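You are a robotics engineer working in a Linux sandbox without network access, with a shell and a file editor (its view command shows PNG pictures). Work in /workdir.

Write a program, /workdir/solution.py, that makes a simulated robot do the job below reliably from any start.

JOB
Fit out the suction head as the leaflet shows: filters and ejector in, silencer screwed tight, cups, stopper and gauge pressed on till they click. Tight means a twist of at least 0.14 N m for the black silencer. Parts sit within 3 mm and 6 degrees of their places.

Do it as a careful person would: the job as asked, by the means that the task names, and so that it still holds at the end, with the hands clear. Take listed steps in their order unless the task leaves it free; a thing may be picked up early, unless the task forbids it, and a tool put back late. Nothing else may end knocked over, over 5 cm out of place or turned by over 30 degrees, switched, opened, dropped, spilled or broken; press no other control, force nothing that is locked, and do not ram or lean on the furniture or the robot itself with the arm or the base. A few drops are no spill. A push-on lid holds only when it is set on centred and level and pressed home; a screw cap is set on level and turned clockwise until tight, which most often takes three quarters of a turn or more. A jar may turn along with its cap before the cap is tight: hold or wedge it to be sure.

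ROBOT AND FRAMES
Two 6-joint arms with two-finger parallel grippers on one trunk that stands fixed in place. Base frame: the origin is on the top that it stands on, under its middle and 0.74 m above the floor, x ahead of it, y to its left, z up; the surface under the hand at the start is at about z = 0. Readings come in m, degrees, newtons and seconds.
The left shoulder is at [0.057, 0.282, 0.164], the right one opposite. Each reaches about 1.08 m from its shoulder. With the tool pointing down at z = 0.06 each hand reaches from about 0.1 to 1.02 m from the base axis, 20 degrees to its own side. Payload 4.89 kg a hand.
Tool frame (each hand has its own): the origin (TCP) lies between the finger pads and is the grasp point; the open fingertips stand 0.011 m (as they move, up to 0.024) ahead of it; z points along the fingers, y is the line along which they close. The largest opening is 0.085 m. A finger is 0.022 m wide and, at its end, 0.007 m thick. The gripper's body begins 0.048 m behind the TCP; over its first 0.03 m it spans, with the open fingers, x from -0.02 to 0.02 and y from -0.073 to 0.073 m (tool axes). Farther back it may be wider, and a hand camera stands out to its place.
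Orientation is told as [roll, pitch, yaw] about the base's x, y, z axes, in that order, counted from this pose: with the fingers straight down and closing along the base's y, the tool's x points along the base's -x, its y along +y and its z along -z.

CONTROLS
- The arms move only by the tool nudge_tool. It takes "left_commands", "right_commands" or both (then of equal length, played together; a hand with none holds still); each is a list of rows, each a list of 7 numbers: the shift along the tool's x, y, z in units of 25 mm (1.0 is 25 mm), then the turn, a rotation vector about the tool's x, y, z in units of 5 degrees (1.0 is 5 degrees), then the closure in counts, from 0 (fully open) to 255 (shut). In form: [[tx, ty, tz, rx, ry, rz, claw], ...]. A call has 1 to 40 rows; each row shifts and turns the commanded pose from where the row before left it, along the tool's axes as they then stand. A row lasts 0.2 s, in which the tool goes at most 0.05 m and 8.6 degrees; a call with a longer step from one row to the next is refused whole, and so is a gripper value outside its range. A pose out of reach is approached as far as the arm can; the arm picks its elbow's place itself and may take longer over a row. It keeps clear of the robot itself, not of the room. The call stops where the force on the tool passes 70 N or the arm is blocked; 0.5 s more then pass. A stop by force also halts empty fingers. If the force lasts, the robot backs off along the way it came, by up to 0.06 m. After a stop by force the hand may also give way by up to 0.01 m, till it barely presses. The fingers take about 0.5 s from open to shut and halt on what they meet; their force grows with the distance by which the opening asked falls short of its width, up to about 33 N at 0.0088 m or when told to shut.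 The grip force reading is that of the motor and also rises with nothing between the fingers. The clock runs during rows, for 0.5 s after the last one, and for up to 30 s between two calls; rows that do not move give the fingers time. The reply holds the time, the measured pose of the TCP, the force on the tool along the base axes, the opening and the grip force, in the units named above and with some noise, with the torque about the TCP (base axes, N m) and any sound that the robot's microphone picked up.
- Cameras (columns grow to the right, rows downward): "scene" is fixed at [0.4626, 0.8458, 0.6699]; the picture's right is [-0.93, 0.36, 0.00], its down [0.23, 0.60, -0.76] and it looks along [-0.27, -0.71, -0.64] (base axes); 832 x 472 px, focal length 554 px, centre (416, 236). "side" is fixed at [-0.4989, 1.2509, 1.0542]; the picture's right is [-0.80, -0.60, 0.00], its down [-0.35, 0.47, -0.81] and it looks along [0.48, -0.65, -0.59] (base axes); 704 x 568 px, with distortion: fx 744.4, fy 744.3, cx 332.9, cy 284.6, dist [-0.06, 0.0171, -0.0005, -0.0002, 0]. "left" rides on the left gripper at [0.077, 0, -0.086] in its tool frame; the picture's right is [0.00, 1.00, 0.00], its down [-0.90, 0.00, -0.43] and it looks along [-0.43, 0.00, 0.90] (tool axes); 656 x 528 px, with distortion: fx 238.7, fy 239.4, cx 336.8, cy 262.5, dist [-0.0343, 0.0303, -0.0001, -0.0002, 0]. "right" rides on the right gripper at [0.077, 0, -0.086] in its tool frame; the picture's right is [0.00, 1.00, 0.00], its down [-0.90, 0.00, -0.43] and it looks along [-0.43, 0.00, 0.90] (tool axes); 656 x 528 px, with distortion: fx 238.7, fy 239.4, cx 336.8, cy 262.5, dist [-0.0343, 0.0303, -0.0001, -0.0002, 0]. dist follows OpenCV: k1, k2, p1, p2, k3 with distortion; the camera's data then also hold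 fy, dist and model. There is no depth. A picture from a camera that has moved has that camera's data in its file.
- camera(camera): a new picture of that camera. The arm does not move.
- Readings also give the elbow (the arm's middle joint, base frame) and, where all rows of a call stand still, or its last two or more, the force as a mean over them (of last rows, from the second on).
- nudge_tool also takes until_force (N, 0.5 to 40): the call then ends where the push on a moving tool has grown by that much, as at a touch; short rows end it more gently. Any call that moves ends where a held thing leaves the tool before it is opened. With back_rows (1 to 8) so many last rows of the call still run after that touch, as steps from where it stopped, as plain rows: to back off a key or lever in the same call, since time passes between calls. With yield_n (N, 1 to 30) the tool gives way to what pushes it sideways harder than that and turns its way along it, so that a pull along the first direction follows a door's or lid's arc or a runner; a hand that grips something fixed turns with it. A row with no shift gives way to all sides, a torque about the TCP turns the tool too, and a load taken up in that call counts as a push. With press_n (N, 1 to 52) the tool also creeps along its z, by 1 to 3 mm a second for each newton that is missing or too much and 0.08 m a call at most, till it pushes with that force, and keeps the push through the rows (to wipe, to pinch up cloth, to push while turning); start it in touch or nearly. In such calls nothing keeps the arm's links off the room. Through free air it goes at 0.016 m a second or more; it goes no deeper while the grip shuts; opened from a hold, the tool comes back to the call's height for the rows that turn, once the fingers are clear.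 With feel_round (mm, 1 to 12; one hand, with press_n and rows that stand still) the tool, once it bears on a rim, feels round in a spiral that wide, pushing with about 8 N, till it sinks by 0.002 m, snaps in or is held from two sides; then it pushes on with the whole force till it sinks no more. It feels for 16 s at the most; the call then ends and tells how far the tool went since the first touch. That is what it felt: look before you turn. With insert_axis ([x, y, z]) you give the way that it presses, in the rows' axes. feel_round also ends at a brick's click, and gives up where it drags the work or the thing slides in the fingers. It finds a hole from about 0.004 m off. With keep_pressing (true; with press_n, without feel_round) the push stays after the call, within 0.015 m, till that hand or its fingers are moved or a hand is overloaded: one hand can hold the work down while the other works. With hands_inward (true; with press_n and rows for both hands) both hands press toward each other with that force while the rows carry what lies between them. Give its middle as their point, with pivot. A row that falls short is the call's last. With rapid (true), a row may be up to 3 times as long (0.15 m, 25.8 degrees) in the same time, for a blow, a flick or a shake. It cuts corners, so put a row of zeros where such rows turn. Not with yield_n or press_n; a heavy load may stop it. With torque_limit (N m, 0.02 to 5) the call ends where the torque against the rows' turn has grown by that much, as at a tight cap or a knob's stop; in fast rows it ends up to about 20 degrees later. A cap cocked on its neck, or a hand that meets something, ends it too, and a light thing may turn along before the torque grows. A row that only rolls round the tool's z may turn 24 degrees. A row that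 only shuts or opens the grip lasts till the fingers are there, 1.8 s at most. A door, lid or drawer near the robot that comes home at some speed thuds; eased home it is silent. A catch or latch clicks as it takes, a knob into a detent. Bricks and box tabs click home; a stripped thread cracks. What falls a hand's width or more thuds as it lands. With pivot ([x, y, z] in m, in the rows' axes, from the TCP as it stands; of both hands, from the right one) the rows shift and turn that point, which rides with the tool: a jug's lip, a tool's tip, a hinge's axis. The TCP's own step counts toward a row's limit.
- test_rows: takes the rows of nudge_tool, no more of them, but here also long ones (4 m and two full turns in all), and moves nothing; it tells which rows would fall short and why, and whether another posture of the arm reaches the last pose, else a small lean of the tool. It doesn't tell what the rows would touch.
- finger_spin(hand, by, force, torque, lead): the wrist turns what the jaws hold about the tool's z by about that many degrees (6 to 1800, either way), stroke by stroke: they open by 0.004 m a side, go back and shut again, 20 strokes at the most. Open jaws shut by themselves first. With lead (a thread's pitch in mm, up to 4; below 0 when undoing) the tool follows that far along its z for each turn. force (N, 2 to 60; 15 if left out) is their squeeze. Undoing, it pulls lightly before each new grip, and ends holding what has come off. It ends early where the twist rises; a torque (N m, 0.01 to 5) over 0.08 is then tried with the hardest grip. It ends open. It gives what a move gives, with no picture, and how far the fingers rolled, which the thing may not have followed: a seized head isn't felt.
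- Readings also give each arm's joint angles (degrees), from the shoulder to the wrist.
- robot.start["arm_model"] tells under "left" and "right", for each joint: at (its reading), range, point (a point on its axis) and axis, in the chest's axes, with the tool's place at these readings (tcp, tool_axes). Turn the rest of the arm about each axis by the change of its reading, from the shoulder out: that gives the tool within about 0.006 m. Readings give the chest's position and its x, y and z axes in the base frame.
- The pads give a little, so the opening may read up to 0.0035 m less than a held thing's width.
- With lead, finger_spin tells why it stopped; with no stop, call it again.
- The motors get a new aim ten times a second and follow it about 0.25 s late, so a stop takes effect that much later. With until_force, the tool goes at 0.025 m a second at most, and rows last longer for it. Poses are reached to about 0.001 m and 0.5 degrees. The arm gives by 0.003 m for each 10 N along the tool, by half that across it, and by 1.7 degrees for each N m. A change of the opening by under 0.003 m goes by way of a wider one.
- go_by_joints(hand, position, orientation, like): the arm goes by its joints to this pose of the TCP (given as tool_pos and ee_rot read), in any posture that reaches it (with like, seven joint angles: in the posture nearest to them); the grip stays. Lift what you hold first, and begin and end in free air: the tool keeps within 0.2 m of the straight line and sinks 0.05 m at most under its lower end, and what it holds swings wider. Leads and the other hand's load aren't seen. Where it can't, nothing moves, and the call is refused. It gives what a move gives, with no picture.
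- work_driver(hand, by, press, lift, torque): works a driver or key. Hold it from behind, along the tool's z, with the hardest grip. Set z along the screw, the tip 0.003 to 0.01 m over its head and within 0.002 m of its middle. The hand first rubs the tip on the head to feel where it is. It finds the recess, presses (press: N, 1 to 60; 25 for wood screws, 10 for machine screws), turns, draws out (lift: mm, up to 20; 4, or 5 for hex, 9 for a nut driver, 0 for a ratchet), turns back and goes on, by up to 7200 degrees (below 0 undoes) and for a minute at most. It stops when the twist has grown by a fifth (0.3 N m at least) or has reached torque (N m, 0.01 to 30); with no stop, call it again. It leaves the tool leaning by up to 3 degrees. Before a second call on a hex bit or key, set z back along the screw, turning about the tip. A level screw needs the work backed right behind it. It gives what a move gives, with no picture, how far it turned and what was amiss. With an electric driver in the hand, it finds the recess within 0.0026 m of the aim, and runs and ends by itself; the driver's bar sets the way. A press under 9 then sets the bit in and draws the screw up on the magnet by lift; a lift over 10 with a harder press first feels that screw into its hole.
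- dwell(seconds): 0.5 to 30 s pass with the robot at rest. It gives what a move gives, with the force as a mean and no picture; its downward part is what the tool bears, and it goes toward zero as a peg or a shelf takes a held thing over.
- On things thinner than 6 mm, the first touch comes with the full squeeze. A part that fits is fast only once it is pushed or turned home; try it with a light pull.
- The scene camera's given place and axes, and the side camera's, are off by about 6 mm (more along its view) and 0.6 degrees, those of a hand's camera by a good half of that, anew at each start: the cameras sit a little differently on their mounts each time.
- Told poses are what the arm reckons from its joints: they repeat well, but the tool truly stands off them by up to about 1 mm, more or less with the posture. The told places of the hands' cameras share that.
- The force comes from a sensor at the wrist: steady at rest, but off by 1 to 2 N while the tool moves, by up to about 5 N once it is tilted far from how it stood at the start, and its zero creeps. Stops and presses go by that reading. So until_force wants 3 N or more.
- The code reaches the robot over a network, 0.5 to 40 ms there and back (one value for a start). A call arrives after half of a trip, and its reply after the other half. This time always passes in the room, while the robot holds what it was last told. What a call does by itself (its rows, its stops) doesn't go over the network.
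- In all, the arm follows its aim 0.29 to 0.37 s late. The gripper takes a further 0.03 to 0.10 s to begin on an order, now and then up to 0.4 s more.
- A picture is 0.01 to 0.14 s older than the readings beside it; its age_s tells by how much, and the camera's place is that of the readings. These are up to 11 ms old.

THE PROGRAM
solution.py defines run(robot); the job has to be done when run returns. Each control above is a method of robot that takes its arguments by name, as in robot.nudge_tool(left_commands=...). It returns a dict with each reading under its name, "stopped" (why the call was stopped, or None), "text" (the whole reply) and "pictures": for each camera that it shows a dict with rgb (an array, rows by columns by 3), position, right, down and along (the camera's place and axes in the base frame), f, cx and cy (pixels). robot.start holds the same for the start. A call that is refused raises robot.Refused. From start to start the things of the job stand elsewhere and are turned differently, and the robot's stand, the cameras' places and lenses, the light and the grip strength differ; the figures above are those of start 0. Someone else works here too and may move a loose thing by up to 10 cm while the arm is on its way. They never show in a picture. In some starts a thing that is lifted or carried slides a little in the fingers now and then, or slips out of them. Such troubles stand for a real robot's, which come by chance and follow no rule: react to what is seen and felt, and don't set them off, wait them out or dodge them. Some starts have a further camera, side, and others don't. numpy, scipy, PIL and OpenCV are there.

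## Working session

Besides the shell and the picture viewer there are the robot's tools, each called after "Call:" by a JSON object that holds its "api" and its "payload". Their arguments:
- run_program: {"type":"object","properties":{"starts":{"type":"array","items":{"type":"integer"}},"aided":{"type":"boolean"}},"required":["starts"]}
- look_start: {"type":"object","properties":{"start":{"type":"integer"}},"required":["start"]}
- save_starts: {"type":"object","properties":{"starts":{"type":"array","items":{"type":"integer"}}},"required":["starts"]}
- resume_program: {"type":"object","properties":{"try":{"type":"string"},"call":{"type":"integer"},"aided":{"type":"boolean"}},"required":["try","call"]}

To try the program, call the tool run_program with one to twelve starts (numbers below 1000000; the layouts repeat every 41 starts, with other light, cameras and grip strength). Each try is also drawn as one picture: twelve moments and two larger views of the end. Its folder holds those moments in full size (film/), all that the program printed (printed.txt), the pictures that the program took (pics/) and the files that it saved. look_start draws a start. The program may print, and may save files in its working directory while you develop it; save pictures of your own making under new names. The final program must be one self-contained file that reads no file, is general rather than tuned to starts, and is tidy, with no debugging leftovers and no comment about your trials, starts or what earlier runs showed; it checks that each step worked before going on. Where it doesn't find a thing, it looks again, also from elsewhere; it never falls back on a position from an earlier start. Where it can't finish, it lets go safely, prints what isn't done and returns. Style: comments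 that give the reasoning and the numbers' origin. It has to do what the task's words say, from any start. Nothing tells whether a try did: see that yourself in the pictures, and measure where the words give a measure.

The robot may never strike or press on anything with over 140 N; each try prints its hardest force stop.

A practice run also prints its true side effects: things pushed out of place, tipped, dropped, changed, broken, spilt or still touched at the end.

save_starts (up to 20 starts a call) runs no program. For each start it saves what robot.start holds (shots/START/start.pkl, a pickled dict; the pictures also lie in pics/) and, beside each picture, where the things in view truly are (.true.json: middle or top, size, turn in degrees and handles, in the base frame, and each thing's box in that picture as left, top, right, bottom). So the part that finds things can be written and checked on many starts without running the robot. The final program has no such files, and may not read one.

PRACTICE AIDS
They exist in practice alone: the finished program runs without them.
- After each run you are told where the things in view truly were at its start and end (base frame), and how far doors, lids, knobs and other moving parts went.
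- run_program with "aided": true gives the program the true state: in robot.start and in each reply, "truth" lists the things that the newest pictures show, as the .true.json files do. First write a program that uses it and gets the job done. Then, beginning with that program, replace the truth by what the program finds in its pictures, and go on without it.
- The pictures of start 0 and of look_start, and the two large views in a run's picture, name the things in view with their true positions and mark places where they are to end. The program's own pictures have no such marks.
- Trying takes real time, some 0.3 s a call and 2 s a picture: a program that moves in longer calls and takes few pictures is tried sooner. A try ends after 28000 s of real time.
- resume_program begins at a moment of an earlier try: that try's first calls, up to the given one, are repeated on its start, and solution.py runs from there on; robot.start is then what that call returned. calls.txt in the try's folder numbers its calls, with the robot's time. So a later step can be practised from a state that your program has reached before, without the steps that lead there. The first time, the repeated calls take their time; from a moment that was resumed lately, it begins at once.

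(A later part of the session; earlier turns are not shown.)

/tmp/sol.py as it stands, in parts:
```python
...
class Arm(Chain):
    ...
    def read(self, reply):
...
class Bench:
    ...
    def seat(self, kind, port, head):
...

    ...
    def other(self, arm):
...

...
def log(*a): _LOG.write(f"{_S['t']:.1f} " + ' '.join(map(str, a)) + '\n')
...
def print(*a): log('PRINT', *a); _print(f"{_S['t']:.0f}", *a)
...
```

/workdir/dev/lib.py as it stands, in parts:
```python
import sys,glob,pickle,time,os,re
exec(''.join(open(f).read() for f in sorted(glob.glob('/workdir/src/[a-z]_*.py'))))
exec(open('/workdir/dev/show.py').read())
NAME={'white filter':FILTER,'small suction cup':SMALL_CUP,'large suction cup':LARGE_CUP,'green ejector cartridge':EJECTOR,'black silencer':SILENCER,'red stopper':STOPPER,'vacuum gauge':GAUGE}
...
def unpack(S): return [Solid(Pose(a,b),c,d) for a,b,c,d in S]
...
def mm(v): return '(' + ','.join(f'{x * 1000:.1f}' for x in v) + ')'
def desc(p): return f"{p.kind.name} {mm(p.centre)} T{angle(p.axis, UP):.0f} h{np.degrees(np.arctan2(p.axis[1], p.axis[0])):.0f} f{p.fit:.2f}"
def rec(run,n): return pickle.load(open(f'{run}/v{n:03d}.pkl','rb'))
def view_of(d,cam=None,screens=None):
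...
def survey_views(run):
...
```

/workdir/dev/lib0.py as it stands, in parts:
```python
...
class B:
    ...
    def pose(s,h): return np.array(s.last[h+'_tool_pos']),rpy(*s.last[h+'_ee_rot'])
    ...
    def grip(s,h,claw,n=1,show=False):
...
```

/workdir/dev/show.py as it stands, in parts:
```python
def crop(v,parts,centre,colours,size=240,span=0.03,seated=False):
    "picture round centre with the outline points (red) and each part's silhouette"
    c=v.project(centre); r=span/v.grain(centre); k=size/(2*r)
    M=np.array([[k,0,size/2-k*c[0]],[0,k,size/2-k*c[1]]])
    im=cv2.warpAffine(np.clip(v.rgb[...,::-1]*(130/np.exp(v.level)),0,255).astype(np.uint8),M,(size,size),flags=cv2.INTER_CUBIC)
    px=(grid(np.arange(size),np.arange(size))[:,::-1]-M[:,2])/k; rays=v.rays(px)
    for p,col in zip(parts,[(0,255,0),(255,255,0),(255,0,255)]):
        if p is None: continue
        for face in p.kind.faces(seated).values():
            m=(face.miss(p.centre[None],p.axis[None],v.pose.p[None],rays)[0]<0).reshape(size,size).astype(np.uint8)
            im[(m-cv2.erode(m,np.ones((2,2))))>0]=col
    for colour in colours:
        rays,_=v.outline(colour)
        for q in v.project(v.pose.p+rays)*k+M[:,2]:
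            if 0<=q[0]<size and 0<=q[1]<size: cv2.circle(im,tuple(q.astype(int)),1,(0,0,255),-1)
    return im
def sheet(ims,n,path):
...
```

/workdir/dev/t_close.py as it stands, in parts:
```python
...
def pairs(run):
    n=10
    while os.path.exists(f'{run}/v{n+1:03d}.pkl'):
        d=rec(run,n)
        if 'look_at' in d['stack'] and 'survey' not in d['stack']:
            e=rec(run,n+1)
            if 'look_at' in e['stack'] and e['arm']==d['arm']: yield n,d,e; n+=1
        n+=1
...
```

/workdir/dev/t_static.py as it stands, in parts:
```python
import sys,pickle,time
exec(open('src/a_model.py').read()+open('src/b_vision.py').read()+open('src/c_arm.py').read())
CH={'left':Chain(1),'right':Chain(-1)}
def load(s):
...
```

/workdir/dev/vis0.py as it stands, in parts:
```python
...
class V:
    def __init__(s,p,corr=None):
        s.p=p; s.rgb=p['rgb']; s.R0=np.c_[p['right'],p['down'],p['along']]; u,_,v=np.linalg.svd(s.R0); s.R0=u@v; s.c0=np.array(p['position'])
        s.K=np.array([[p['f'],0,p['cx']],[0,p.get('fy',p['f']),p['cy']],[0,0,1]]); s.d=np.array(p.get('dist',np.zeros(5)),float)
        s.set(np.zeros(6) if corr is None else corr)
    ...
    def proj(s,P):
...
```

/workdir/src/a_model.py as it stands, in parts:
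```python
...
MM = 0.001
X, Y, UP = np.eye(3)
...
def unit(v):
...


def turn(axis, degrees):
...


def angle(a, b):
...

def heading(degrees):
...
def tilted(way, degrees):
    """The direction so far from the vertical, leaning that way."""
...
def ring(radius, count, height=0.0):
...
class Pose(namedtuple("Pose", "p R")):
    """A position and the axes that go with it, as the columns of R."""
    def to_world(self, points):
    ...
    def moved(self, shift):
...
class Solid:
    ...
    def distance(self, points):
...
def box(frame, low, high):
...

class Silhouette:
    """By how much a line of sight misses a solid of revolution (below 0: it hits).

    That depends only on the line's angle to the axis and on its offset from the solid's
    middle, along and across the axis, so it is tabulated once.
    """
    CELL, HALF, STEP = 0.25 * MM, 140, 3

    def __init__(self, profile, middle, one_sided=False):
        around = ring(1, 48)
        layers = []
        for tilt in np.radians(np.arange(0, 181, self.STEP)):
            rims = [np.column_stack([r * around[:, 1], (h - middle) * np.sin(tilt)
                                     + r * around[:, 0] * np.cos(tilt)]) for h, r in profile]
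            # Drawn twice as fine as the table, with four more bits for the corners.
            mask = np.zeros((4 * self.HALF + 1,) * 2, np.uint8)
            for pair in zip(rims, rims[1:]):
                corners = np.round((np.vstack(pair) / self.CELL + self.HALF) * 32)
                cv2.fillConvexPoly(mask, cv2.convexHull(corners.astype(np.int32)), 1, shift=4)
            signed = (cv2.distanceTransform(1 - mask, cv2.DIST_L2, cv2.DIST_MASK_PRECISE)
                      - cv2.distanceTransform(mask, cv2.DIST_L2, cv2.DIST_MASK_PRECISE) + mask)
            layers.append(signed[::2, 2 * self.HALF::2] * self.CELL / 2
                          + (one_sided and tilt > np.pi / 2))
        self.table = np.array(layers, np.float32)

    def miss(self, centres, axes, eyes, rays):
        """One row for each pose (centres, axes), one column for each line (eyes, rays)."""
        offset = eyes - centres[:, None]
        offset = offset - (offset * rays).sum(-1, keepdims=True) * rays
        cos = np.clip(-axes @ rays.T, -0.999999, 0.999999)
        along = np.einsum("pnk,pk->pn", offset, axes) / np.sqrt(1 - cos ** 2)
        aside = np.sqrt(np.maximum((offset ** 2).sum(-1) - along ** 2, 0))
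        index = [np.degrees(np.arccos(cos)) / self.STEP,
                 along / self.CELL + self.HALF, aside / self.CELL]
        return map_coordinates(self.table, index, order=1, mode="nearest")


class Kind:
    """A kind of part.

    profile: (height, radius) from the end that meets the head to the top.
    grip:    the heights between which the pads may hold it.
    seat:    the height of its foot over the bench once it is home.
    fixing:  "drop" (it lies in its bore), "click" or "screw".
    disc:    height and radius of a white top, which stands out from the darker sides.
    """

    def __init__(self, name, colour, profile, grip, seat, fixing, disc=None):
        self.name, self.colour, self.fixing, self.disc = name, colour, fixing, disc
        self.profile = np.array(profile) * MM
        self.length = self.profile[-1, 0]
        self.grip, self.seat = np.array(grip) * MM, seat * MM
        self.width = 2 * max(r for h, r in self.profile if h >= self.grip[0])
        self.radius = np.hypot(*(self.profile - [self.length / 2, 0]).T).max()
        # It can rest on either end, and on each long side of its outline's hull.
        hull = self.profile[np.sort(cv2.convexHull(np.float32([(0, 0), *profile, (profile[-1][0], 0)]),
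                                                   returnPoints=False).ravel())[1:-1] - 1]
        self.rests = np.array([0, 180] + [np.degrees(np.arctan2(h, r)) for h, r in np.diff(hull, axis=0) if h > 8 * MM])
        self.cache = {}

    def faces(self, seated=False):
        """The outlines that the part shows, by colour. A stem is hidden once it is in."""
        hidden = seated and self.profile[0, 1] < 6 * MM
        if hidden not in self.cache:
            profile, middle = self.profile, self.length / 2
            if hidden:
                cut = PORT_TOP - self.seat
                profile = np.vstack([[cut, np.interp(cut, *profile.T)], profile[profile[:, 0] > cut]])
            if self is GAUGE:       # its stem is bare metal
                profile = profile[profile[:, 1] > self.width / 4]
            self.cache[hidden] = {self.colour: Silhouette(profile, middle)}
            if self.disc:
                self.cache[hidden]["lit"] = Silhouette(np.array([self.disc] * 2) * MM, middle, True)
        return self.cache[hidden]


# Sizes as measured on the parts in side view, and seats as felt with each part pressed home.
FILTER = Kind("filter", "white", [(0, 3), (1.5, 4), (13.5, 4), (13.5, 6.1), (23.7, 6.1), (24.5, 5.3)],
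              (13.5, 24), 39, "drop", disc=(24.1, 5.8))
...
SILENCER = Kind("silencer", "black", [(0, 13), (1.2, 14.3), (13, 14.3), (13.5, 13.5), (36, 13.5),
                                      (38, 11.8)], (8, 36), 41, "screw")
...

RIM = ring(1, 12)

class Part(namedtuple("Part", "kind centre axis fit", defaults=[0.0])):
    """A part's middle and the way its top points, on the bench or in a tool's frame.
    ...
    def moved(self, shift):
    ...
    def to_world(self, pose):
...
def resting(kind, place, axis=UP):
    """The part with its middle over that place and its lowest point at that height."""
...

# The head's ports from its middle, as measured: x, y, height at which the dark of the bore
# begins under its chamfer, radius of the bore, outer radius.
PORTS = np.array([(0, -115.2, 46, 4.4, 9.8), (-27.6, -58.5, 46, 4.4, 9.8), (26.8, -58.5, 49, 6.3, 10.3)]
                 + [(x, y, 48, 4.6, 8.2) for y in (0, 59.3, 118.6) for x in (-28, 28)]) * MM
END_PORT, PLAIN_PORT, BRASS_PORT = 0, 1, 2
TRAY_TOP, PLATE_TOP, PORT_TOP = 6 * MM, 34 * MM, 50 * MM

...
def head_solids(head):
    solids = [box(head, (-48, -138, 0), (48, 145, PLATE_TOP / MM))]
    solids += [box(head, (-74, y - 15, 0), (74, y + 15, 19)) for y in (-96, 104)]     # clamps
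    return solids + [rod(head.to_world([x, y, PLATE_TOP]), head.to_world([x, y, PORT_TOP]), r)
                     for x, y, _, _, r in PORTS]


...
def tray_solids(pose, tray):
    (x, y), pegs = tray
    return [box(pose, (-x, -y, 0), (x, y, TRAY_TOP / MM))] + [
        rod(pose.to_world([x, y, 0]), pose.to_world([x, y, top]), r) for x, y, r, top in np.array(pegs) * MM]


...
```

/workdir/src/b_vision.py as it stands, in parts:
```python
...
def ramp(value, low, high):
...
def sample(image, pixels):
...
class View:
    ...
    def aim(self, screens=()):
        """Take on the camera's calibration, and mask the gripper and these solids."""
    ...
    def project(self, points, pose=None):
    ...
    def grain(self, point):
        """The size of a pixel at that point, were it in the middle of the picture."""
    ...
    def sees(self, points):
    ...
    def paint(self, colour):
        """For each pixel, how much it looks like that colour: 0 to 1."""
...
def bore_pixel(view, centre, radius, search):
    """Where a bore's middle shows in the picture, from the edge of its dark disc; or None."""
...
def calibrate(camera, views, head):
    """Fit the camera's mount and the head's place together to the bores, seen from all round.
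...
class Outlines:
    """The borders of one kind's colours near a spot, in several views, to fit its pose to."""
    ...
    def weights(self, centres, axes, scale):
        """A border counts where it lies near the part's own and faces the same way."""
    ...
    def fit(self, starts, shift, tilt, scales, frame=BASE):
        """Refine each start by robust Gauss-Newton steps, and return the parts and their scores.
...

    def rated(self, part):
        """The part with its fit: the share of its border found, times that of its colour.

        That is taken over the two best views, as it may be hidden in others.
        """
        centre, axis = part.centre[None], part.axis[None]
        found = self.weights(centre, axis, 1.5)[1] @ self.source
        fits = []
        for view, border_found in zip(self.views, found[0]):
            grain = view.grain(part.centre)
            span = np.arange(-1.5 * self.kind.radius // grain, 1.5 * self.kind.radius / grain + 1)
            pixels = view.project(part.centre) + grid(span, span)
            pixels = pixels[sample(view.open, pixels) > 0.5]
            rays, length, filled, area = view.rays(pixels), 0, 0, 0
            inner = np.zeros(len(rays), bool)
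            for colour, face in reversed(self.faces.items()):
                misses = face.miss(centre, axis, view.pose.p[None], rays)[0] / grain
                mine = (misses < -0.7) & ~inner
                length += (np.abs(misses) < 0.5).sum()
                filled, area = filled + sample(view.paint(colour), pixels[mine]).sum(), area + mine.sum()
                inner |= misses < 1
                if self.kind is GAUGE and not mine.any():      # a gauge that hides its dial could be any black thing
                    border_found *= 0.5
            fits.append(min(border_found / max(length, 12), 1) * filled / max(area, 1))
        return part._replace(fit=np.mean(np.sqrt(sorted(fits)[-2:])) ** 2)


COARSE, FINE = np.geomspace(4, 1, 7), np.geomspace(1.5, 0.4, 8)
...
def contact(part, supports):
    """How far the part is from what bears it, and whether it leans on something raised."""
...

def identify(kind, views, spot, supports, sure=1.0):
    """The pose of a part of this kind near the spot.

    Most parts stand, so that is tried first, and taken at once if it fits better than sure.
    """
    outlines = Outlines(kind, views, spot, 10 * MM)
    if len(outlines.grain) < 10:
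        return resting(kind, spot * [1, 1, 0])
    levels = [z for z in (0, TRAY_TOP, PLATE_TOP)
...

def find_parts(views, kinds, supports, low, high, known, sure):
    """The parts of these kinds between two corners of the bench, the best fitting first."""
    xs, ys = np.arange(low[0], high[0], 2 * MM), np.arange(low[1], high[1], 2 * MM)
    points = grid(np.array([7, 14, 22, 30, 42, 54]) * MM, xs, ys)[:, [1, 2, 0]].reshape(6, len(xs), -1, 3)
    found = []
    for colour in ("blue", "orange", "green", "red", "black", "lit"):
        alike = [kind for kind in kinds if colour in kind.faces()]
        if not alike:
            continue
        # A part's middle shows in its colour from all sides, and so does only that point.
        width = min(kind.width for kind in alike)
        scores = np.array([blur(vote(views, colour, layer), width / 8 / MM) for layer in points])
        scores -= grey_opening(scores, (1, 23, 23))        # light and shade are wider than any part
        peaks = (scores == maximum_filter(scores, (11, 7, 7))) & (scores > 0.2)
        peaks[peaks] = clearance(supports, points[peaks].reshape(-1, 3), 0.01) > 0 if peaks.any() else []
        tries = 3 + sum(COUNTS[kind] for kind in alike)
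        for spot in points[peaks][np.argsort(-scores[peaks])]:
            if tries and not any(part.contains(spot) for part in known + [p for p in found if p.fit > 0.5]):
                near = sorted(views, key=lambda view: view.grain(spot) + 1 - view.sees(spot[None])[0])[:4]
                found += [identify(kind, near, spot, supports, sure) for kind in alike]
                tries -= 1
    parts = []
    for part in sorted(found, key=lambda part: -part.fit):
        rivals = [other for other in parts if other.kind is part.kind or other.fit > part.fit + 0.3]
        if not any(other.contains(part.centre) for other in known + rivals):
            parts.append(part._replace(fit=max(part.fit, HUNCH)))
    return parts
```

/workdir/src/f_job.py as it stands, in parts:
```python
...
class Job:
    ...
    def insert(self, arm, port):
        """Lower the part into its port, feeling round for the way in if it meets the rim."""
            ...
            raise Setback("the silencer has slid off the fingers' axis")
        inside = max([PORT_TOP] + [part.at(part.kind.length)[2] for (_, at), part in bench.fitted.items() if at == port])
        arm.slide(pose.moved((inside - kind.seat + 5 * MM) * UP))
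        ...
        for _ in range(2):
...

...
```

```bash
cd /workdir && export OMP_NUM_THREADS=1 && sed -i 's/im\[(m-cv2.erode(m,np.ones((2,2))))>0\]=col/im[(m-cv2.erode(m,np.ones((3,3),np.uint8)))>0]=col/' dev/show.py && cat > dev/ov.py <<'E'
exec(open('dev/lib.py').read())
ims=[]; Z=int(os.environ.get('Z',200))
for a in sys.argv[1:]:
    run,ns,x,y=a.split(':'); run=run if '_' in run else '011_start'+run; D=[rec('runs/'+run,int(n)) for n in ns.split(',')]; V=[view_of(d) for d in D]
    at=np.array([float(x),float(y)])/1000
    t=min([t for t in D[0]['truth'] if t['name'] in NAME],key=lambda t:np.linalg.norm(np.array(t['centre'][:2])-at))
    k=NAME[t['name']]; p=identify(k,V,np.array(t['centre']),unpack(D[0]['sup']))
    print(a,desc(p),mm(p.centre-t['centre']),t['tilt'])
    for v in V:
        ims.append(crop(v,[],np.array(t['centre']),[],size=Z,span=k.radius*1.3))
        ims.append(crop(v,[p],np.array(t['centre']),list(k.faces()),size=Z,span=k.radius*1.3))
sheet(ims,8 if Z<200 else 4,'/tmp/a.png')
E
Z=180 python dev/ov.py 0:32,33:239:-215 0:52,53:239:-215 6:34,35:56:-135 0:55,56:230:-140 6:67,68:339:180 6:69,70:339:180 6:43,44:376:102 0:32,33:351:-260 6:52,53:390:399 0:30,31:377:-366
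```

```text
0:32,33:239:-215 ejector (239.7,-215.7,18.0) T180 h-41 f0.58 (0.7,-0.7,0.0) 0
0:52,53:239:-215 ejector (238.7,-216.0,18.0) T180 h155 f0.56 (-0.3,-1.0,0.0) 0
6:34,35:56:-135 ejector (56.8,-135.6,18.0) T180 h-4 f0.54 (1.8,0.4,0.0) 0
0:55,56:230:-140 filter (226.2,-140.2,12.2) T0 h0 f0.17 (-3.8,-0.2,0.3) 180
6:67,68:339:180 filter (342.2,178.3,12.2) T0 h0 f0.23 (3.2,-1.7,0.3) 180
6:69,70:339:180 filter (340.6,179.9,12.2) T0 h0 f0.26 (1.6,-0.1,0.3) 180
6:43,44:376:102 filter (377.6,102.1,5.8) T80 h-85 f0.63 (1.6,0.1,-0.2) 90
0:32,33:351:-260 gauge (351.6,-261.6,19.9) T90 h-103 f0.16 (0.6,-1.6,-6.1) 92
6:52,53:390:399 small cup (390.9,399.4,16.5) T0 h0 f0.33 (0.9,0.4,-0.5) 0
0:30,31:377:-366 filter (375.4,-366.7,12.2) T0 h0 f0.28 (-1.6,-0.7,0.3) 0
```

View /tmp/a.png

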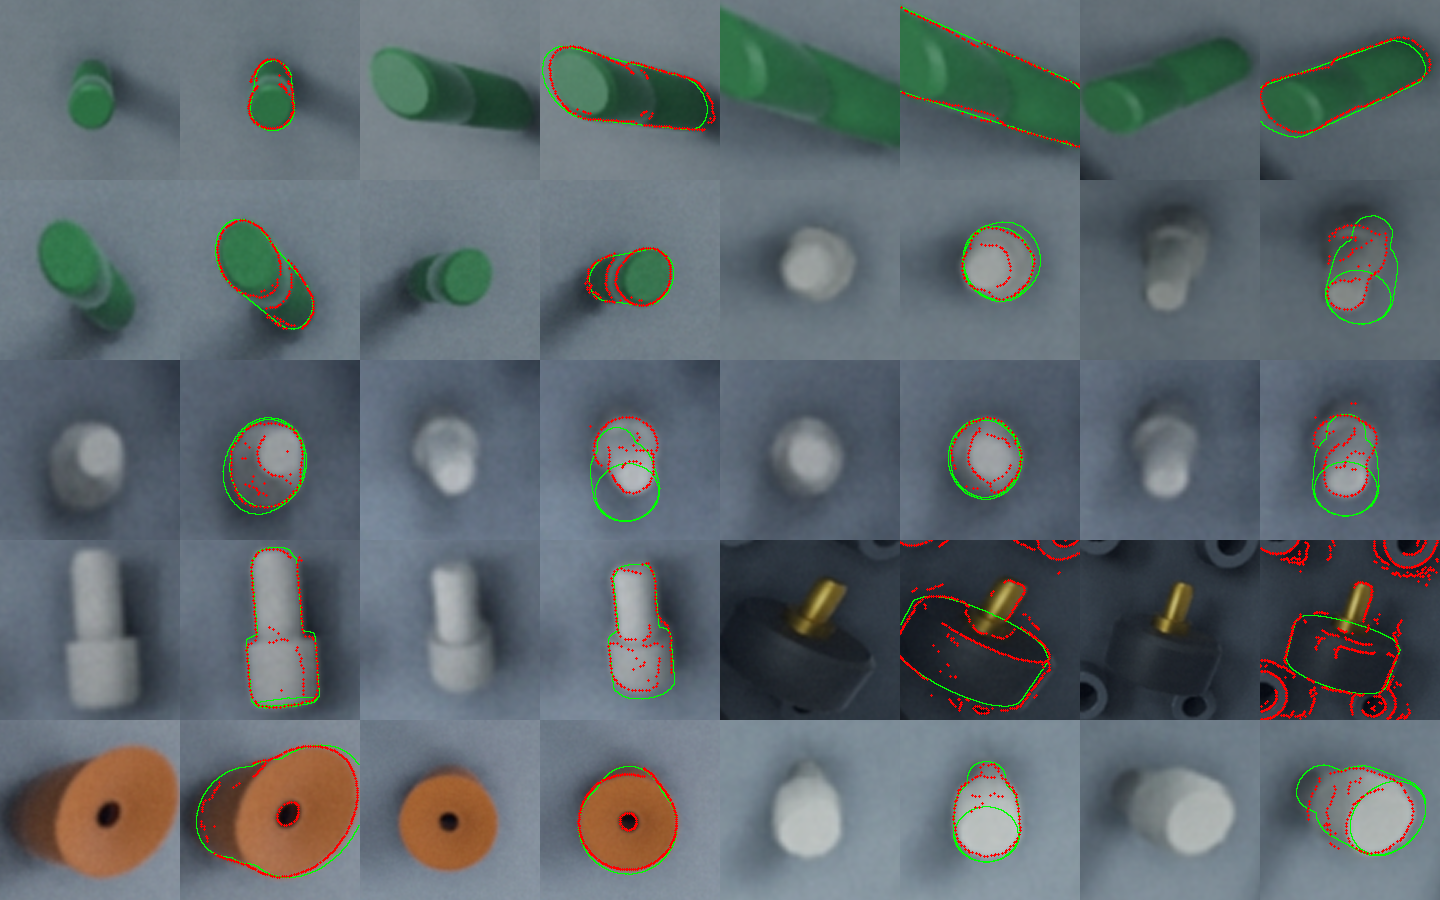

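```bash
cd /workdir && export OMP_NUM_THREADS=1 && cat > dev/t_bias.py <<'E'
"recalibrate with the present PORTS and fit each standing coloured part freely, per arm"
exec(open('dev/lib.py').read())
PORTS[:,2]+=float(os.environ.get('DZ',0))*MM
for run in sys.argv[1:]:
    S,V,T=survey_views(run); head=Pose(*S['head'])
    for arm in ('left','right'):
        W=[v for v in V if v.d['arm']==arm]; C=[v for v in W if 'calibrate' in v.d['stack']]; cam=C[0].camera
        h=calibrate(cam,C,head)
        for v in W: v.aim(unpack(S['screens']))
        out=[]
        for t in T:
            k=NAME[t['name']]; c=np.array(t['centre'])
            if t['tilt']>1 or k in (FILTER,SILENCER): continue
            near=[v for v in W if v.sees(c+ring(0.02,4)).min()>0.9 and v.grain(c)<1.25*MM]
            if len(near)<4: continue
            c=resting(k,np.r_[c[:2],round(t['foot_top_z'][0]/0.006)*0.006]).centre
            o=Outlines(k,near,c,0.006); p=o.fit([Part(k,c,UP)],0.02,None,np.r_[COARSE[3:],FINE])[0][0]
            m,w=o.weights(p.centre[None],p.axis[None],1.5)
            out.append(f"{k.name[:2]}{len(near)}{mm(p.centre-c)}m{(m*w*o.grain).sum()/w.sum()*1000:.2f}f{o.rated(p).fit:.2f}")
        # each bore's height by itself
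        zs=[]
        for port in PORTS:
            seen=[(v,bore_pixel(v,h.to_world(port[:3]),port[3],2*MM)) for v in C]; seen=[s for s in seen if s[1] is not None]
            r=least_squares(lambda x:np.ravel([v.project(h.to_world(x))-px for v,px in seen]),port[:3],x_scale=MM,loss='soft_l1',f_scale=0.3); zs.append(r.x-port[:3])
        print(run[5:],arm,mm(h.p),mm(cam.offset[:3]),' '.join(out)); print('   bores',np.round(np.array(zs).T*1000,1).tolist())
E
python dev/t_bias.py runs/011_start0 runs/011_start6; DZ=1.5 python dev/t_bias.py runs/011_start0 runs/011_start6 | grep -v bores; ls runs/007_start3 runs/007_start9 | head -40
```

```text
011_start0 left (284.7,46.0,0.0) (-2.9,0.5,2.0) 
   bores [[0.3, -0.3, -0.6, 0.1, 0.1, 0.0, -0.0, -0.0, -0.1], [1.2, 0.4, 0.2, -0.0, -0.1, -0.4, -0.3, -0.9, -0.7], [-0.2, -0.8, 0.3, 0.2, 0.1, 0.8, 0.5, 1.4, 1.1]]
011_start0 right (284.8,45.3,0.0) (-0.1,0.4,1.2) 
   bores [[0.2, -0.2, -0.7, 0.2, 0.1, -0.0, -0.0, -0.1, 0.0], [1.3, 0.3, 0.4, -0.2, -0.1, -0.4, -0.1, -0.9, -0.8], [0.0, -0.3, 0.8, 0.4, 0.3, 0.7, 0.2, 1.3, 0.9]]
011_start6 left (185.9,95.8,0.0) (1.6,-3.3,2.5) la4(1.9,-0.2,-3.2)m0.08f0.79 la7(1.4,-0.4,-3.1)m0.13f0.88
   bores [[0.2, -0.3, -0.6, 0.1, 0.2, 0.0, 0.1, -0.1, -0.1], [1.0, 0.3, 0.1, -0.0, -0.1, -0.3, -0.1, -0.9, -0.5], [0.0, -0.4, 0.3, 0.6, 0.2, 0.4, 0.1, 0.9, 0.6]]
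011_start6 right (186.2,96.1,0.0) (-6.1,-0.3,-1.8) la5(1.8,-0.0,-3.4)m0.11f0.89
   bores [[0.2, -0.2, -0.6, 0.1, 0.2, -0.0, 0.1, -0.1, -0.1], [1.1, 0.1, 0.1, -0.1, -0.1, -0.5, -0.2, -0.8, -0.8], [0.1, -0.5, 0.4, 0.5, 0.1, 0.4, 0.3, 0.9, 1.3]]
011_start0 left (284.7,46.0,0.0) (-2.9,1.1,0.6) 
011_start0 right (284.8,45.3,0.0) (-0.1,1.0,-0.2) 
011_start6 left (185.9,95.8,0.0) (1.6,-2.6,1.1) la4(1.9,-0.2,-1.7)m0.08f0.79 la7(1.4,-0.4,-1.6)m0.13f0.88
011_start6 right (186.2,96.1,0.0) (-6.2,-0.2,-3.3) la5(1.8,0.0,-1.7)m0.10f0.91
runs/007_start3:
calls.txt
film
film.png
log.pkl
pics
printed.txt
solution.py

runs/007_start9:
calls.txt
film
film.png
log.pkl
pics
printed.txt
solution.py
```

```bash
cd /workdir && export OMP_NUM_THREADS=1 && python - <<'E'
s=open('src/a_model.py').read()
s=s.replace('''PORTS = np.array([(0, -115.2, 46, 4.4, 9.8), (-27.6, -58.5, 46, 4.4, 9.8), (26.8, -58.5, 49, 6.3, 10.3)]
                 + [(x, y, 48, 4.6, 8.2) for y in (0, 59.3, 118.6) for x in (-28, 28)]) * MM''','''PORTS = np.array([(0.1, -113.9, 47.5, 4.4, 9.8), (-27.9, -58.1, 47.2, 4.4, 9.8), (26.1, -58.1, 50.7, 6.3, 10.3)]
                 + [(x, y, 49.8, 4.6, 8.2) for y in (0, 59, 117.9) for x in (-28, 28)]) * MM''')
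s=s.replace("return [box(pose, (-x, -y, 0), (x, y, TRAY_TOP / MM))]","return [box(pose, (-x, -y, -10), (x, y, TRAY_TOP / MM))]")
open('src/a_model.py','w').write(s)
E
sed -i 's/v.grain(c)<1.25\*MM/v.grain(c)<1.55*MM/; s/if len(near)<4/if len(near)<3/; s/k in (FILTER,SILENCER)/k in (SILENCER,)/' dev/t_bias.py; python dev/t_bias.py runs/011_start0 runs/011_start6; python - <<'E'
import pickle,glob,json
seen={}
for f in glob.glob('/workdir/shots/*/pics/*.true.json'):
    d=json.load(open(f))
    for t in (d if isinstance(d,list) else d.get('things',[])):
        if t.get('tilt')==0: seen.setdefault(t['name'],set()).add((tuple(t['size']),t['centre'][2],tuple(t['foot_top_z'])))
for k,v in seen.items(): print(k,sorted(v)[:4])
E
```

```text
011_start0 left (284.8,46.0,0.0) (-2.9,1.8,1.1) fi8(-0.5,-0.3,-2.4)m-0.12f0.61 fi7(-0.6,0.0,-2.2)m-0.10f0.52 ej3(-0.1,-1.3,-3.1)m-0.10f0.83 la4(-0.3,0.2,-1.4)m0.02f0.83 sm5(0.1,-0.2,-1.2)m0.03f0.89 la5(-0.4,-0.3,-1.4)m0.09f0.88 st4(-0.7,-0.2,-2.0)m-0.17f0.84
   bores [[0.0, -0.0, -0.0, 0.1, 0.0, 0.1, -0.1, 0.1, -0.1], [0.0, 0.1, -0.1, 0.0, -0.1, -0.1, -0.1, -0.3, -0.3], [-0.3, -0.5, -0.1, -0.1, -0.2, 0.4, 0.2, 0.9, 0.8]]
011_start0 right (284.8,45.3,0.0) (-0.3,1.6,0.3) fi5(-0.7,0.0,-1.9)m-0.15f0.40 fi8(-0.5,-1.0,-1.8)m-0.10f0.54 fi6(-0.6,-0.8,-1.7)m-0.08f0.46 ej6(-0.2,-0.9,-2.0)m-0.27f0.84 la3(-0.3,-0.4,-2.0)m0.02f0.82 sm3(0.4,-1.7,-0.5)m0.05f0.85 la3(-0.2,-0.6,-2.3)m0.00f0.86 st4(-0.8,-0.6,-1.9)m-0.20f0.76
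   bores [[0.0, 0.0, -0.1, 0.1, 0.0, -0.0, -0.1, -0.0, -0.0], [0.1, 0.1, 0.1, -0.1, -0.1, -0.1, 0.1, -0.3, -0.2], [-0.2, -0.1, 0.4, 0.0, -0.1, 0.3, -0.2, 0.8, 0.5]]
011_start6 left (185.9,95.8,0.0) (1.6,-2.1,1.7) fi8(0.6,-0.2,-2.2)m-0.13f0.64 fi4(1.3,-0.0,-1.2)m-0.08f0.57 fi7(1.0,0.3,-1.0)m-0.14f0.48 la8(1.5,-0.4,-1.8)m0.02f0.92 la4(1.0,0.0,-1.9)m-0.03f0.88 la9(1.2,-0.5,-1.8)m0.12f0.91 sm3(1.2,-0.2,-3.2)m-0.23f0.84 la3(1.3,-1.0,-1.9)m-0.10f0.81 st8(1.7,-0.8,-2.0)m-0.34f0.79 ga3(1.8,-0.8,-1.7)m0.02f0.64
   bores [[-0.0, -0.0, -0.1, 0.1, 0.0, 0.0, 0.0, 0.0, -0.1], [-0.1, 0.0, -0.1, 0.0, -0.1, -0.0, 0.1, -0.2, -0.0], [-0.1, -0.2, 0.1, 0.1, -0.3, -0.1, -0.2, 0.4, 0.2]]
011_start6 right (186.3,96.0,0.0) (-6.4,0.4,-2.7) fi4(0.9,0.2,-2.3)m-0.13f0.45 fi3(2.2,0.5,-2.0)m-0.12f0.24 fi8(1.5,0.5,-1.6)m-0.10f0.54 la4(1.8,0.2,-1.9)m0.11f0.84 la5(1.7,-0.0,-2.1)m0.10f0.90 st5(2.0,-0.2,-2.2)m-0.32f0.74 ga4(1.7,-0.1,-1.3)m0.00f0.62
   bores [[-0.1, -0.0, -0.1, 0.1, 0.1, 0.0, -0.0, -0.0, -0.1], [0.0, -0.1, -0.1, 0.0, -0.0, -0.2, 0.1, -0.1, -0.2], [-0.1, -0.4, 0.1, 0.2, -0.3, 0.1, -0.2, 0.2, 0.7]]
white filter [((0.012, 0.012, 0.024), 0.012, (0.0, 0.025)), ((0.012, 0.012, 0.024), 0.018, (0.006, 0.031))]
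large suction cup [((0.035, 0.035, 0.033), 0.017, (0.0, 0.033)), ((0.035, 0.035, 0.033), 0.023, (0.006, 0.039))]
small suction cup [((0.027, 0.027, 0.033), 0.017, (0.0, 0.033)), ((0.027, 0.027, 0.033), 0.023, (0.006, 0.039))]
black silencer [((0.029, 0.029, 0.038), 0.019, (0.0, 0.038)), ((0.029, 0.029, 0.038), 0.025, (0.006, 0.044))]
red stopper [((0.016, 0.016, 0.026), 0.013, (0.0, 0.026)), ((0.016, 0.016, 0.026), 0.019, (0.006, 0.032))]
vacuum gauge [((0.04, 0.04, 0.033), 0.017, (0.0, 0.033)), ((0.04, 0.04, 0.033), 0.023, (0.006, 0.039))]
green ejector cartridge [((0.011, 0.011, 0.036), 0.018, (0.0, 0.036)), ((0.011, 0.011, 0.036), 0.024, (0.006, 0.042))]
suction head leaflet [((0.42, 0.193, 0.265), 0.133, (0.0, 0.265))]
```

```bash
cd /workdir && export OMP_NUM_THREADS=1 && cat dev/lib1.py dev/closeups.py | head -50; ls runs/007_start3/pics | wc -l
```

```text
class C(B):
    def __init__(s,robot):
        super().__init__(robot); s.cmd={h:s.pose(h) for h in('left','right')}
        for h in s.cmd:
            if s.last[h+'_grip_force']>10: s.claw[h]=255
            else: s.claw[h]=float(np.clip((0.085-s.last[h+'_finger_gap'])/0.085*255,0,255))
    def go(s,h,p,R=None,claw=None,step=0.045,turn=8,show=False,still=0,**k):
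        p0,R0=s.cmd[h]
        if R is None: R=R0
        if claw is not None: s.claw[h]=claw
        p=np.array(p,float)
        rows=s.rows(p0,R0,p,R,s.claw[h],step,turn)+[[0,0,0,0,0,0,s.claw[h]]]*still
        s.cmd[h]=(p,R)
        while rows:
            r=s.call('nudge_tool',show=show,**{h+'_commands':rows[:40]},**k); rows=rows[40:]
            if r['stopped'] or any('out of reach' in x for x in r): s.cmd[h]=s.pose(h); break
        s.brief(h,'go %s'%np.round(p,4),r); return r
    def up(s,h,z,**k): return s.go(h,[*s.cmd[h][0][:2],z],**k)
    def sync(s,h): s.cmd[h]=s.pose(h)
    def press(s,h,n,rows=5,**k):
        r=s.call('nudge_tool',**{h+'_commands':[[0,0,0,0,0,0,s.claw[h]]]*rows},press_n=n,**k); s.brief(h,f'press {n} {k}',r); s.sync(h); return r
import sys,pickle,cv2,numpy as np
exec(open('dev/vis0.py').read())
ims=[]
for s in sys.argv[2:]:
    L=pickle.load(open(f'runs/007_start{s}/log.pkl','rb'))
    for i,l in enumerate(L):
        if l['tag'][:4] in('nadi','near'):
            X=np.array(eval(l['tag'][5:].replace('np.float64','')))
            v=V(l['pic']); u=v.proj(X)
            im=cv2.getRectSubPix(v.rgb,(90,90),tuple(map(float,u)))[...,::-1]
            im=cv2.resize(im,None,fx=2,fy=2,interpolation=cv2.INTER_CUBIC)
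            cv2.putText(im,f"{s}:{i} {l['tag'][:4]}",(3,12),0,0.45,(0,255,255),1); ims.append(im)
cols=10
while len(ims)%cols: ims.append(ims[0]*0)
cv2.imwrite(sys.argv[1],np.vstack([np.hstack(ims[k:k+cols]) for k in range(0,len(ims),cols)]))
56
```

```bash
cd /workdir && export OMP_NUM_THREADS=1 && python - <<'E'
import sys,pickle,cv2,numpy as np
exec(open('dev/vis0.py').read())
ims=[]
for s,name in ((3,'ejector'),(9,'silencer'),(15,'silencer'),(12,'gauge')):
    L=pickle.load(open(f'runs/007_start{s}/log.pkl','rb')); c=[]
    for i,l in enumerate(L):
        for t in l.get('truth') or []:
            if name in t['name']: c.append((np.linalg.norm(np.array(t['centre'])-l['pic']['position']),i,t))
    for d,i,t in sorted(c,key=lambda x:x[0])[:3]:
        v=V(L[i]['pic']); u=v.proj(np.array(t['centre']))
        im=cv2.getRectSubPix(v.rgb,(80,80),tuple(map(float,u)))[...,::-1]
        im=cv2.resize(im,None,fx=3,fy=3,interpolation=cv2.INTER_CUBIC); im=(255*(im/255)**0.7).astype(np.uint8)
        cv2.putText(im,f"{s}:{i} {d:.2f} T{t['tilt']}",(3,12),0,0.45,(0,255,255),1); ims.append(im)
cv2.imwrite('/tmp/a.png',np.vstack([np.hstack(ims[k:k+6]) for k in range(0,len(ims),6)]))
E
```

```text
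(no output)
```

View /tmp/a.png

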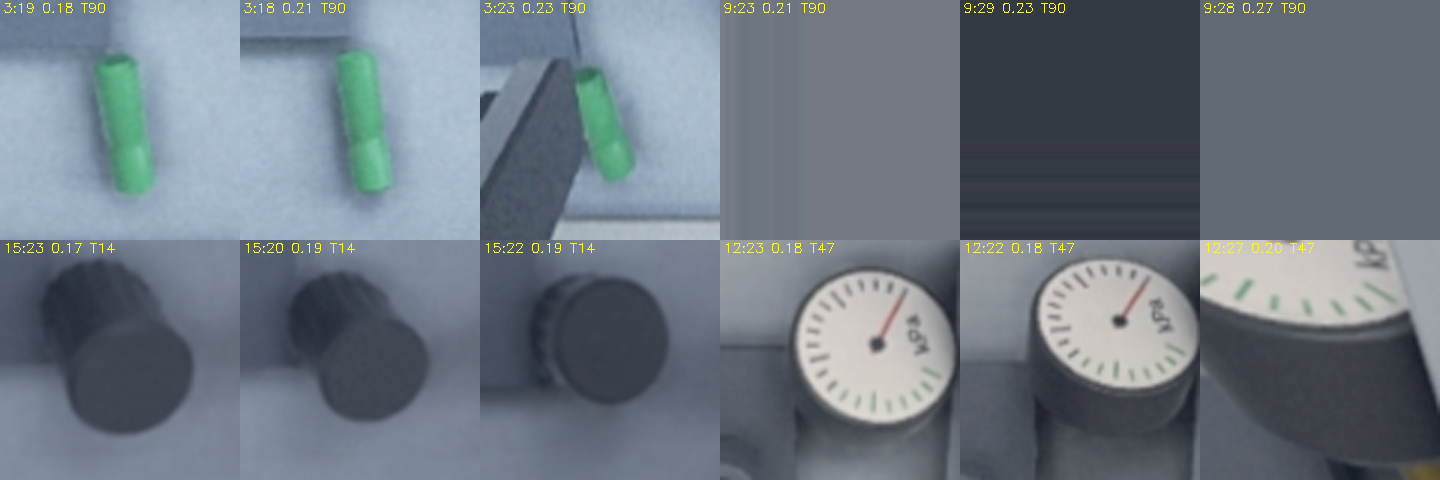

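```bash
cd /workdir && export OMP_NUM_THREADS=1 && cat > dev/ed.py <<'E'
def sub(path,a,b,n=1):
    s=open(path).read(); assert s.count(a)>=1,(path,a[:70]); open(path,'w').write(s.replace(a,b,n))
def between(path,a,b,new):
    s=open(path).read(); i=s.index(a); j=s.index(b,i+1) if b else len(s); open(path,'w').write(s[:i]+new+s[j:])
A,B,C,D,E,F=['/workdir/src/'+x+'.py' for x in 'a_model b_vision c_arm d_plan e_bench f_job'.split()]
E
python - <<'EOF'
exec(open('dev/ed.py').read())
between(A,'class Silhouette:','    def miss(','''class Silhouette:
    """By how much a line of sight misses a solid of revolution (below 0: it hits).

    That depends only on the line's angle to the axis and on its offset from the solid's
    middle, along and across the axis, so it is tabulated once. The solid comes in pieces:
    a profile, and the least and greatest angle from its top at which that piece shows.
    """
    CELL, HALF, STEP = 0.25 * MM, 140, 3

    def __init__(self, pieces, middle):
        around = ring(1, 48)
        layers = []
        for degrees in range(0, 181, self.STEP):
            sin, cos = np.sin(np.radians(degrees)), np.cos(np.radians(degrees))
            # Drawn twice as fine as the table, with four more bits for the corners.
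            mask = np.zeros((4 * self.HALF + 1,) * 2, np.uint8)
            for profile, least, most in pieces:
                rims = [np.column_stack([r * around[:, 1], (h - middle) * sin + r * around[:, 0] * cos])
                        for h, r in np.array(profile) * MM]
                for pair in zip(rims, rims[1:] or rims) if least <= degrees <= most else ():
                    corners = np.round((np.vstack(pair) / self.CELL + self.HALF) * 32)
                    cv2.fillConvexPoly(mask, cv2.convexHull(corners.astype(np.int32)), 1, shift=4)
            signed = (cv2.distanceTransform(1 - mask, cv2.DIST_L2, cv2.DIST_MASK_PRECISE)
                      - cv2.distanceTransform(mask, cv2.DIST_L2, cv2.DIST_MASK_PRECISE) + mask)
            layers.append(np.minimum(signed[::2, 2 * self.HALF::2] * self.CELL / 2, 1))
        self.table = np.array(layers, np.float32)

''')
between(A,'class Kind:','RIM = ring','''class Kind:
    """A kind of part.

    profile: (height, radius) from the end that meets the head to the top.
    grip:    the heights between which the pads may hold it.
    seat:    the height of its foot over the bench once it is home.
    rim:     how far it goes into or over its port, from the port's rim to its seat.
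    fixing:  "drop" (it lies in its bore), "click" or "screw".
    marks:   pieces with an outline of their own, by colour, as Silhouette takes them.
    """

    def __init__(self, name, colour, profile, grip, seat, rim, fixing, **marks):
        self.name, self.colour, self.fixing = name, colour, fixing
        self.profile = np.array(profile) * MM
        self.length = self.profile[-1, 0]
        self.grip, self.seat, self.rim = np.array(grip) * MM, seat * MM, rim * MM
        self.width = 2 * max(r for h, r in self.profile if h >= self.grip[0])
        self.radius = np.hypot(*(self.profile - [self.length / 2, 0]).T).max()
        self.pieces = {colour: [(profile, 0, 180)], **marks}
        # It can rest on either end, and on each long side of its outline's hull.
        hull = cv2.convexHull(np.float32([(0, 0), *profile, (profile[-1][0], 0)]), returnPoints=False)
        sides = np.diff(self.profile[np.sort(hull.ravel())[1:-1] - 1], axis=0)
        self.rests = [0, 180] + [np.degrees(np.arctan2(h, r)) for h, r in sides if h > 8 * MM]

    @functools.lru_cache(None)
    def faces(self, seated=False):
        """The outlines that the part shows, by colour. A stem is hidden once it is in."""
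        cut = self.rim / MM if seated and self.profile[0, 1] < 6 * MM else 0
        faces = {}
        for colour, pieces in self.pieces.items():
            shown = [([(max(h, cut), r if h >= cut else np.interp(cut, *np.transpose(profile))) for h, r in profile],
                      *angles) for profile, *angles in pieces if profile[-1][0] > cut]
            if shown:
                faces[colour] = Silhouette(shown, self.length / 2)
        return faces


# Sizes as measured on the parts in side view; seats and rims as felt while pressing them home.
FILTER = Kind("filter", "white", [(0, 3), (1.5, 4), (13.4, 4), (13.5, 6.1), (23.7, 6.1), (24.5, 5.3)],
              (13.5, 24), 39, 13.5, "drop", lit=[([(24.1, 5.7)], 0, 75), ([(0.5, 3.5)], 105, 180)])
SMALL_CUP = Kind("small cup", "orange", [(0, 10.8), (0.7, 11.3), (12, 11.3), (15, 12), (18.5, 11.3),
                                         (22, 12), (26, 11.3), (32.3, 13.4), (33, 13.4)],
                 (14, 33), 41, 11.5, "click")
LARGE_CUP = Kind("large cup", "blue", [(0, 10.8), (0.7, 11.3), (12, 11.3), (15, 15.7), (18.5, 12.7),
                                       (22, 15.7), (26, 12.7), (32.3, 17.4), (33, 17.4)],
                 (14, 33), 41, 11.5, "click")
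EJECTOR = Kind("ejector", "green", [(0, 3.8), (2, 5.3), (20.5, 5.3), (21.2, 4.8), (22.8, 4.8),
                                    (23.5, 5.3), (35.2, 5.3), (36, 4.7)], (18, 35), 36, 18, "drop")
SILENCER = Kind("silencer", "black", [(0, 13), (1.2, 14.3), (13, 14.3), (13.5, 13.5), (36, 13.5),
                                      (38, 11.8)], (8, 36), 41, 13, "screw")
STOPPER = Kind("stopper", "red", [(0, 2.8), (1.5, 3.8), (11.9, 3.8), (12, 7.8), (25.2, 7.8), (26, 7)],
               (12, 25), 38, 12, "click")
DRUM, STEM = [(16, 18.3), (17.7, 19.9), (32, 19.9), (33, 19.2)], [(0, 2.8), (1.5, 3.8), (12, 3.8)]
GAUGE = Kind("gauge", "black", STEM + [(12, 6.8), (16, 6.8)] + DRUM, (18, 32), 38.5, 12, "click",
             black=[(DRUM, 0, 180)], lit=[([(33, 18)], 0, 87)], brass=[(STEM, 75, 180)])
KINDS = (FILTER, SMALL_CUP, LARGE_CUP, EJECTOR, SILENCER, STOPPER, GAUGE)

''')
between(A,"# The head's ports from its middle",'END_PORT, PLAIN','''# The head's ports from its middle, as measured: x, y, height at which the dark of the bore
# begins (1 mm under the rim), radius of the bore, outer radius.
PORTS = np.array([(0.1, -113.9, 49.2, 4.4, 9.8), (-27.9, -58.1, 49, 4.4, 9.8), (26.1, -58.1, 52.7, 6.3, 10.3)]
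                 + [(x, y, 51.7, 4.6, 8.2) for y in (0, 59, 117.9) for x in (-28, 28)]) * MM
''')
sub(A,"TRAY_TOP, PLATE_TOP, PORT_TOP = 6 * MM, 34 * MM, 50 * MM","TRAY_TOP, PLATE_TOP = 6 * MM, 35 * MM")
sub(A,'''head.to_world([x, y, PORT_TOP]), r)
                     for x, y, _, _, r in PORTS]''','''head.to_world([x, y, z + MM]), r)
                     for x, y, z, _, r in PORTS]''')
sub(B,'''    def rated(self, part):''','''    def rated(self, part):''')
between(B,'            inner = np.zeros(len(rays), bool)','        return part._replace(fit=np.mean','''            inner = np.zeros(len(rays), bool)
            for colour, face in reversed(self.faces.items()):
                if colour == "black" and len(self.faces) > 1 and not inner.any():
                    border_found *= 0.5     # with dial and stem hidden, it could be any black thing
                misses = face.miss(centre, axis, view.pose.p[None], rays)[0] / grain
                mine = (misses < -0.7) & ~inner
                length += (np.abs(misses) < 0.5).sum()
                filled, area = filled + sample(view.paint(colour), pixels[mine]).sum(), area + mine.sum()
                inner |= misses < 1
            fits.append(min(border_found / max(length, 12), 1) * filled / max(area, 1))
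''')
between(B,'def identify(','def find_parts(','''def groove(part, views):
    """How much the shading along an ejector breaks where its groove should be."""
    heights, total = np.arange(18.5, 25.6, 0.5) * MM, 0
    for view in views:
        facing = unit(np.cross(part.axis, np.cross(view.pose.p - part.centre, part.axis)))
        lines = np.array([[part.at(h) + part.kind.width / 2 * turn(part.axis, aside) @ facing for h in heights]
                          for aside in range(-45, 46, 15)])
        shade = sample(view.log.mean(2), view.project(lines)).mean(0)
        total += view.sees(lines).min() * np.std(shade - np.linspace(shade[0], shade[-1], len(shade)))
    return total


def identify(kind, views, spot, supports, sure=1.0):
    """The pose of a part of this kind near the spot.

    Most parts stand, so that is tried first, and taken at once if it fits better than sure.
    """
    outlines = Outlines(kind, views, spot, 10 * MM)
    if len(outlines.grain) < 10:
        return resting(kind, spot * [1, 1, 0])
    levels = [z for z in (0, TRAY_TOP, PLATE_TOP)
              if z == 0 or any(solid.distance(np.r_[spot[:2], z - MM]) < kind.radius for solid in supports)]

    def borne(parts):
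        """Nothing floats or is sunk into what bears it, beyond the cameras' error."""
        return 1 - 0.5 * ramp(np.abs([contact(part, supports)[0] for part in parts]), 2.5 * MM, 5.5 * MM)

    def on_flat(centres, axes, scales):
        """Fit parts that keep their tilt, each from each level."""
        starts = [resting(kind, np.r_[centre[:2], z], axis) for centre, axis in zip(centres, axes) for z in levels]
        parts, scores = outlines.fit(starts, np.array([20, 20, 0.7]) * MM, None, scales)
        return parts, scores * borne(parts)

    def leaders(parts, scores):
        """The borders that a pose explains are one half of the evidence, its fit the other."""
        return [(scores[i] * part.fit, part) for i in np.argsort(-scores)[:3] for part in [outlines.rated(parts[i])]]

    entries = leaders(*on_flat([spot], [UP], np.r_[COARSE, FINE]))
    if entries[0][1].fit < sure:
        axes = [UP, -UP] + [tilted(heading(h), tilt) for tilt in (45, 90) for h in range(0, 360, 30)]
        level = levels[-1] if spot[2] > PLATE_TOP else 0
        free, scores = outlines.fit([resting(kind, np.r_[spot[:2], level], axis) for axis in axes], 20 * MM, 60, COARSE)
        free = [free[i] for i in np.argsort(-scores * borne(free))[:4]]
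        # The two ends of a part look much alike, so each pose is also tried end for end.
        free, scores = outlines.fit(free + [part._replace(axis=-part.axis) for part in free], 20 * MM, 60, FINE)
        # A free pose takes up more of the errors, so it has to fit clearly better than one that
        # rests on a flat surface: the more so if there is nothing for it to lean on.
        entries += leaders(free, scores * borne(free) * [0.85 if contact(part, supports)[1] else 0.5 for part in free])
        near = [(spot, -UP)] + [(part.centre, tilted(part.axis, tilt)) for part in free for tilt in kind.rests
                                if abs(angle(part.axis, UP) - tilt) < 30]
        flat, scores = on_flat(*zip(*near), np.r_[COARSE[2:], FINE])
        entries += leaders(flat, scores * [1 if part.axis[2] > 0.99 else 0.92 for part in flat])
    part = max(entries, key=lambda entry: entry[0])[1]
    if kind is EJECTOR:     # its outline is the same both ways; if in doubt, it is not upside down
        part = max(part, part._replace(axis=-part.axis), key=lambda part: groove(part, views) * 1.5 ** part.axis[2])
    gap, leaning = contact(part, supports)
    return part if leaning or abs(gap) > 3 * MM else part.moved(-gap * UP)


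''')
sub(F,'inside = max([PORT_TOP] +','inside = max([kind.seat + kind.rim] +')
EOF
cat >> dev/lib.py <<'E'
_ZFIX={}
def zfix(run):
    "runs before 012 were calibrated on older bore heights: calibrate them again"
    if run not in _ZFIX:
        S,V,T=_survey_views(run); _ZFIX[run]={}
        for arm in ('left','right'):
            C=[v for v in V if v.d['arm']==arm and 'calibrate' in v.d['stack']]; h=calibrate(C[0].camera,C,Pose(*S['head'])); _ZFIX[run][arm]=(C[0].camera.offset,h)
    return _ZFIX[run]
_rec,_survey_views=rec,survey_views
def rec(run,n):
    d=_rec(run,n)
    if run[5:8]<'012' and 'survey' not in d['stack']:
        d['off'],h=zfix(run)[d['arm']]; d['head']=tuple(h); d['sup']=[(s.pose.p,s.pose.R,s.half,s.is_round) for s in head_solids(h)]+[(a-[0,0,0.005],b,c+[0,0,0.005],e) if not e else (a,b,c,e) for a,b,c,e in d['sup'][12:]]
    return d
def survey_views(run):
    S,V,T=_survey_views(run)
    if run[5:8]<'012':
        for v in V: v.camera.offset=zfix(run)[v.d['arm']][0]
        for v in V: v.aim(unpack(S['screens']))
    return S,V,T
E
time python dev/t_close.py runs/011_start0 runs/011_start6
```

```text
bash:  3630 Killed                     python dev/t_close.py runs/011_start0 runs/011_start6

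real	2m29.133s
user	0m22.740s
sys	0m53.412s
```

```bash
cd /workdir && export OMP_NUM_THREADS=1 && sed -i "s/        d=rec(run,n)\n        if 'survey'/XX/; /^def survey_views(run):/,/return S,V,T/{s/d=rec(run,n)/d=pickle.load(open(f'{run}\/v{n:03d}.pkl','rb'))/}" dev/lib.py && (ulimit -v 2500000; time python dev/t_close.py runs/011_start0 runs/011_start6)
```

```text
011_start0 32 gauge (351.4,-261.7,24.9) T90 h-104 f0.34 (0.4,-1.7,-1.1) T 92 1.6s
011_start0 36 filter (259.4,51.3,58.0) T69 h-112 f0.50 (0.4,-0.7,1.0) T 79 0.5s
011_start0 42 filter (258.6,51.7,54.6) T65 h-109 f0.40 (-0.4,-0.3,-2.4) T 79 0.6s
011_start0 55 filter (229.4,-140.3,12.2) T180 h0 f0.30 (-0.6,-0.3,0.3) T 180 0.2s
011_start6 38 filter (216.8,99.3,59.2) T16 h44 f0.57 (1.8,1.3,0.2) T 24 0.4s
011_start6 40 filter (218.3,101.3,56.3) T15 h-127 f0.43 (3.3,3.3,-2.7) T 24 0.3s
011_start6 45 filter (377.2,102.5,5.8) T80 h-88 f0.61 (1.2,0.5,-0.2) T 90 0.3s
011_start6 54 filter (230.7,-284.6,18.3) T0 h0 f0.32 (1.7,0.4,0.3) T 0 0.3s
filter 25 [ 0.63 -0.07  0.15  0.42  0.53] [0.83 0.56 0.21 1.4  0.1 ] minfit 0.35
ejector 4 [ 0.65 -0.73  0.    0.    0.69] [0.76 0.61 0.   0.   0.05] minfit 0.61
silencer 2 [ 0.09 -0.63  0.    0.    0.68] [0.45 0.58 0.   0.   0.01] minfit 0.66
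large cup 10 [ 1.26 -0.09 -0.42 -0.18  0.71] [0.41 0.4  0.13 0.28 0.05] minfit 0.65
stopper 7 [ 1.21 -0.3   0.    0.    0.78] [0.22 0.29 0.   0.   0.02] minfit 0.75
small cup 2 [ 1.22  0.66 -0.5   0.    0.66] [0.13 0.13 0.   0.   0.04] minfit 0.61
real	0m35.009s
user	0m35.361s
sys	0m0.951s
```

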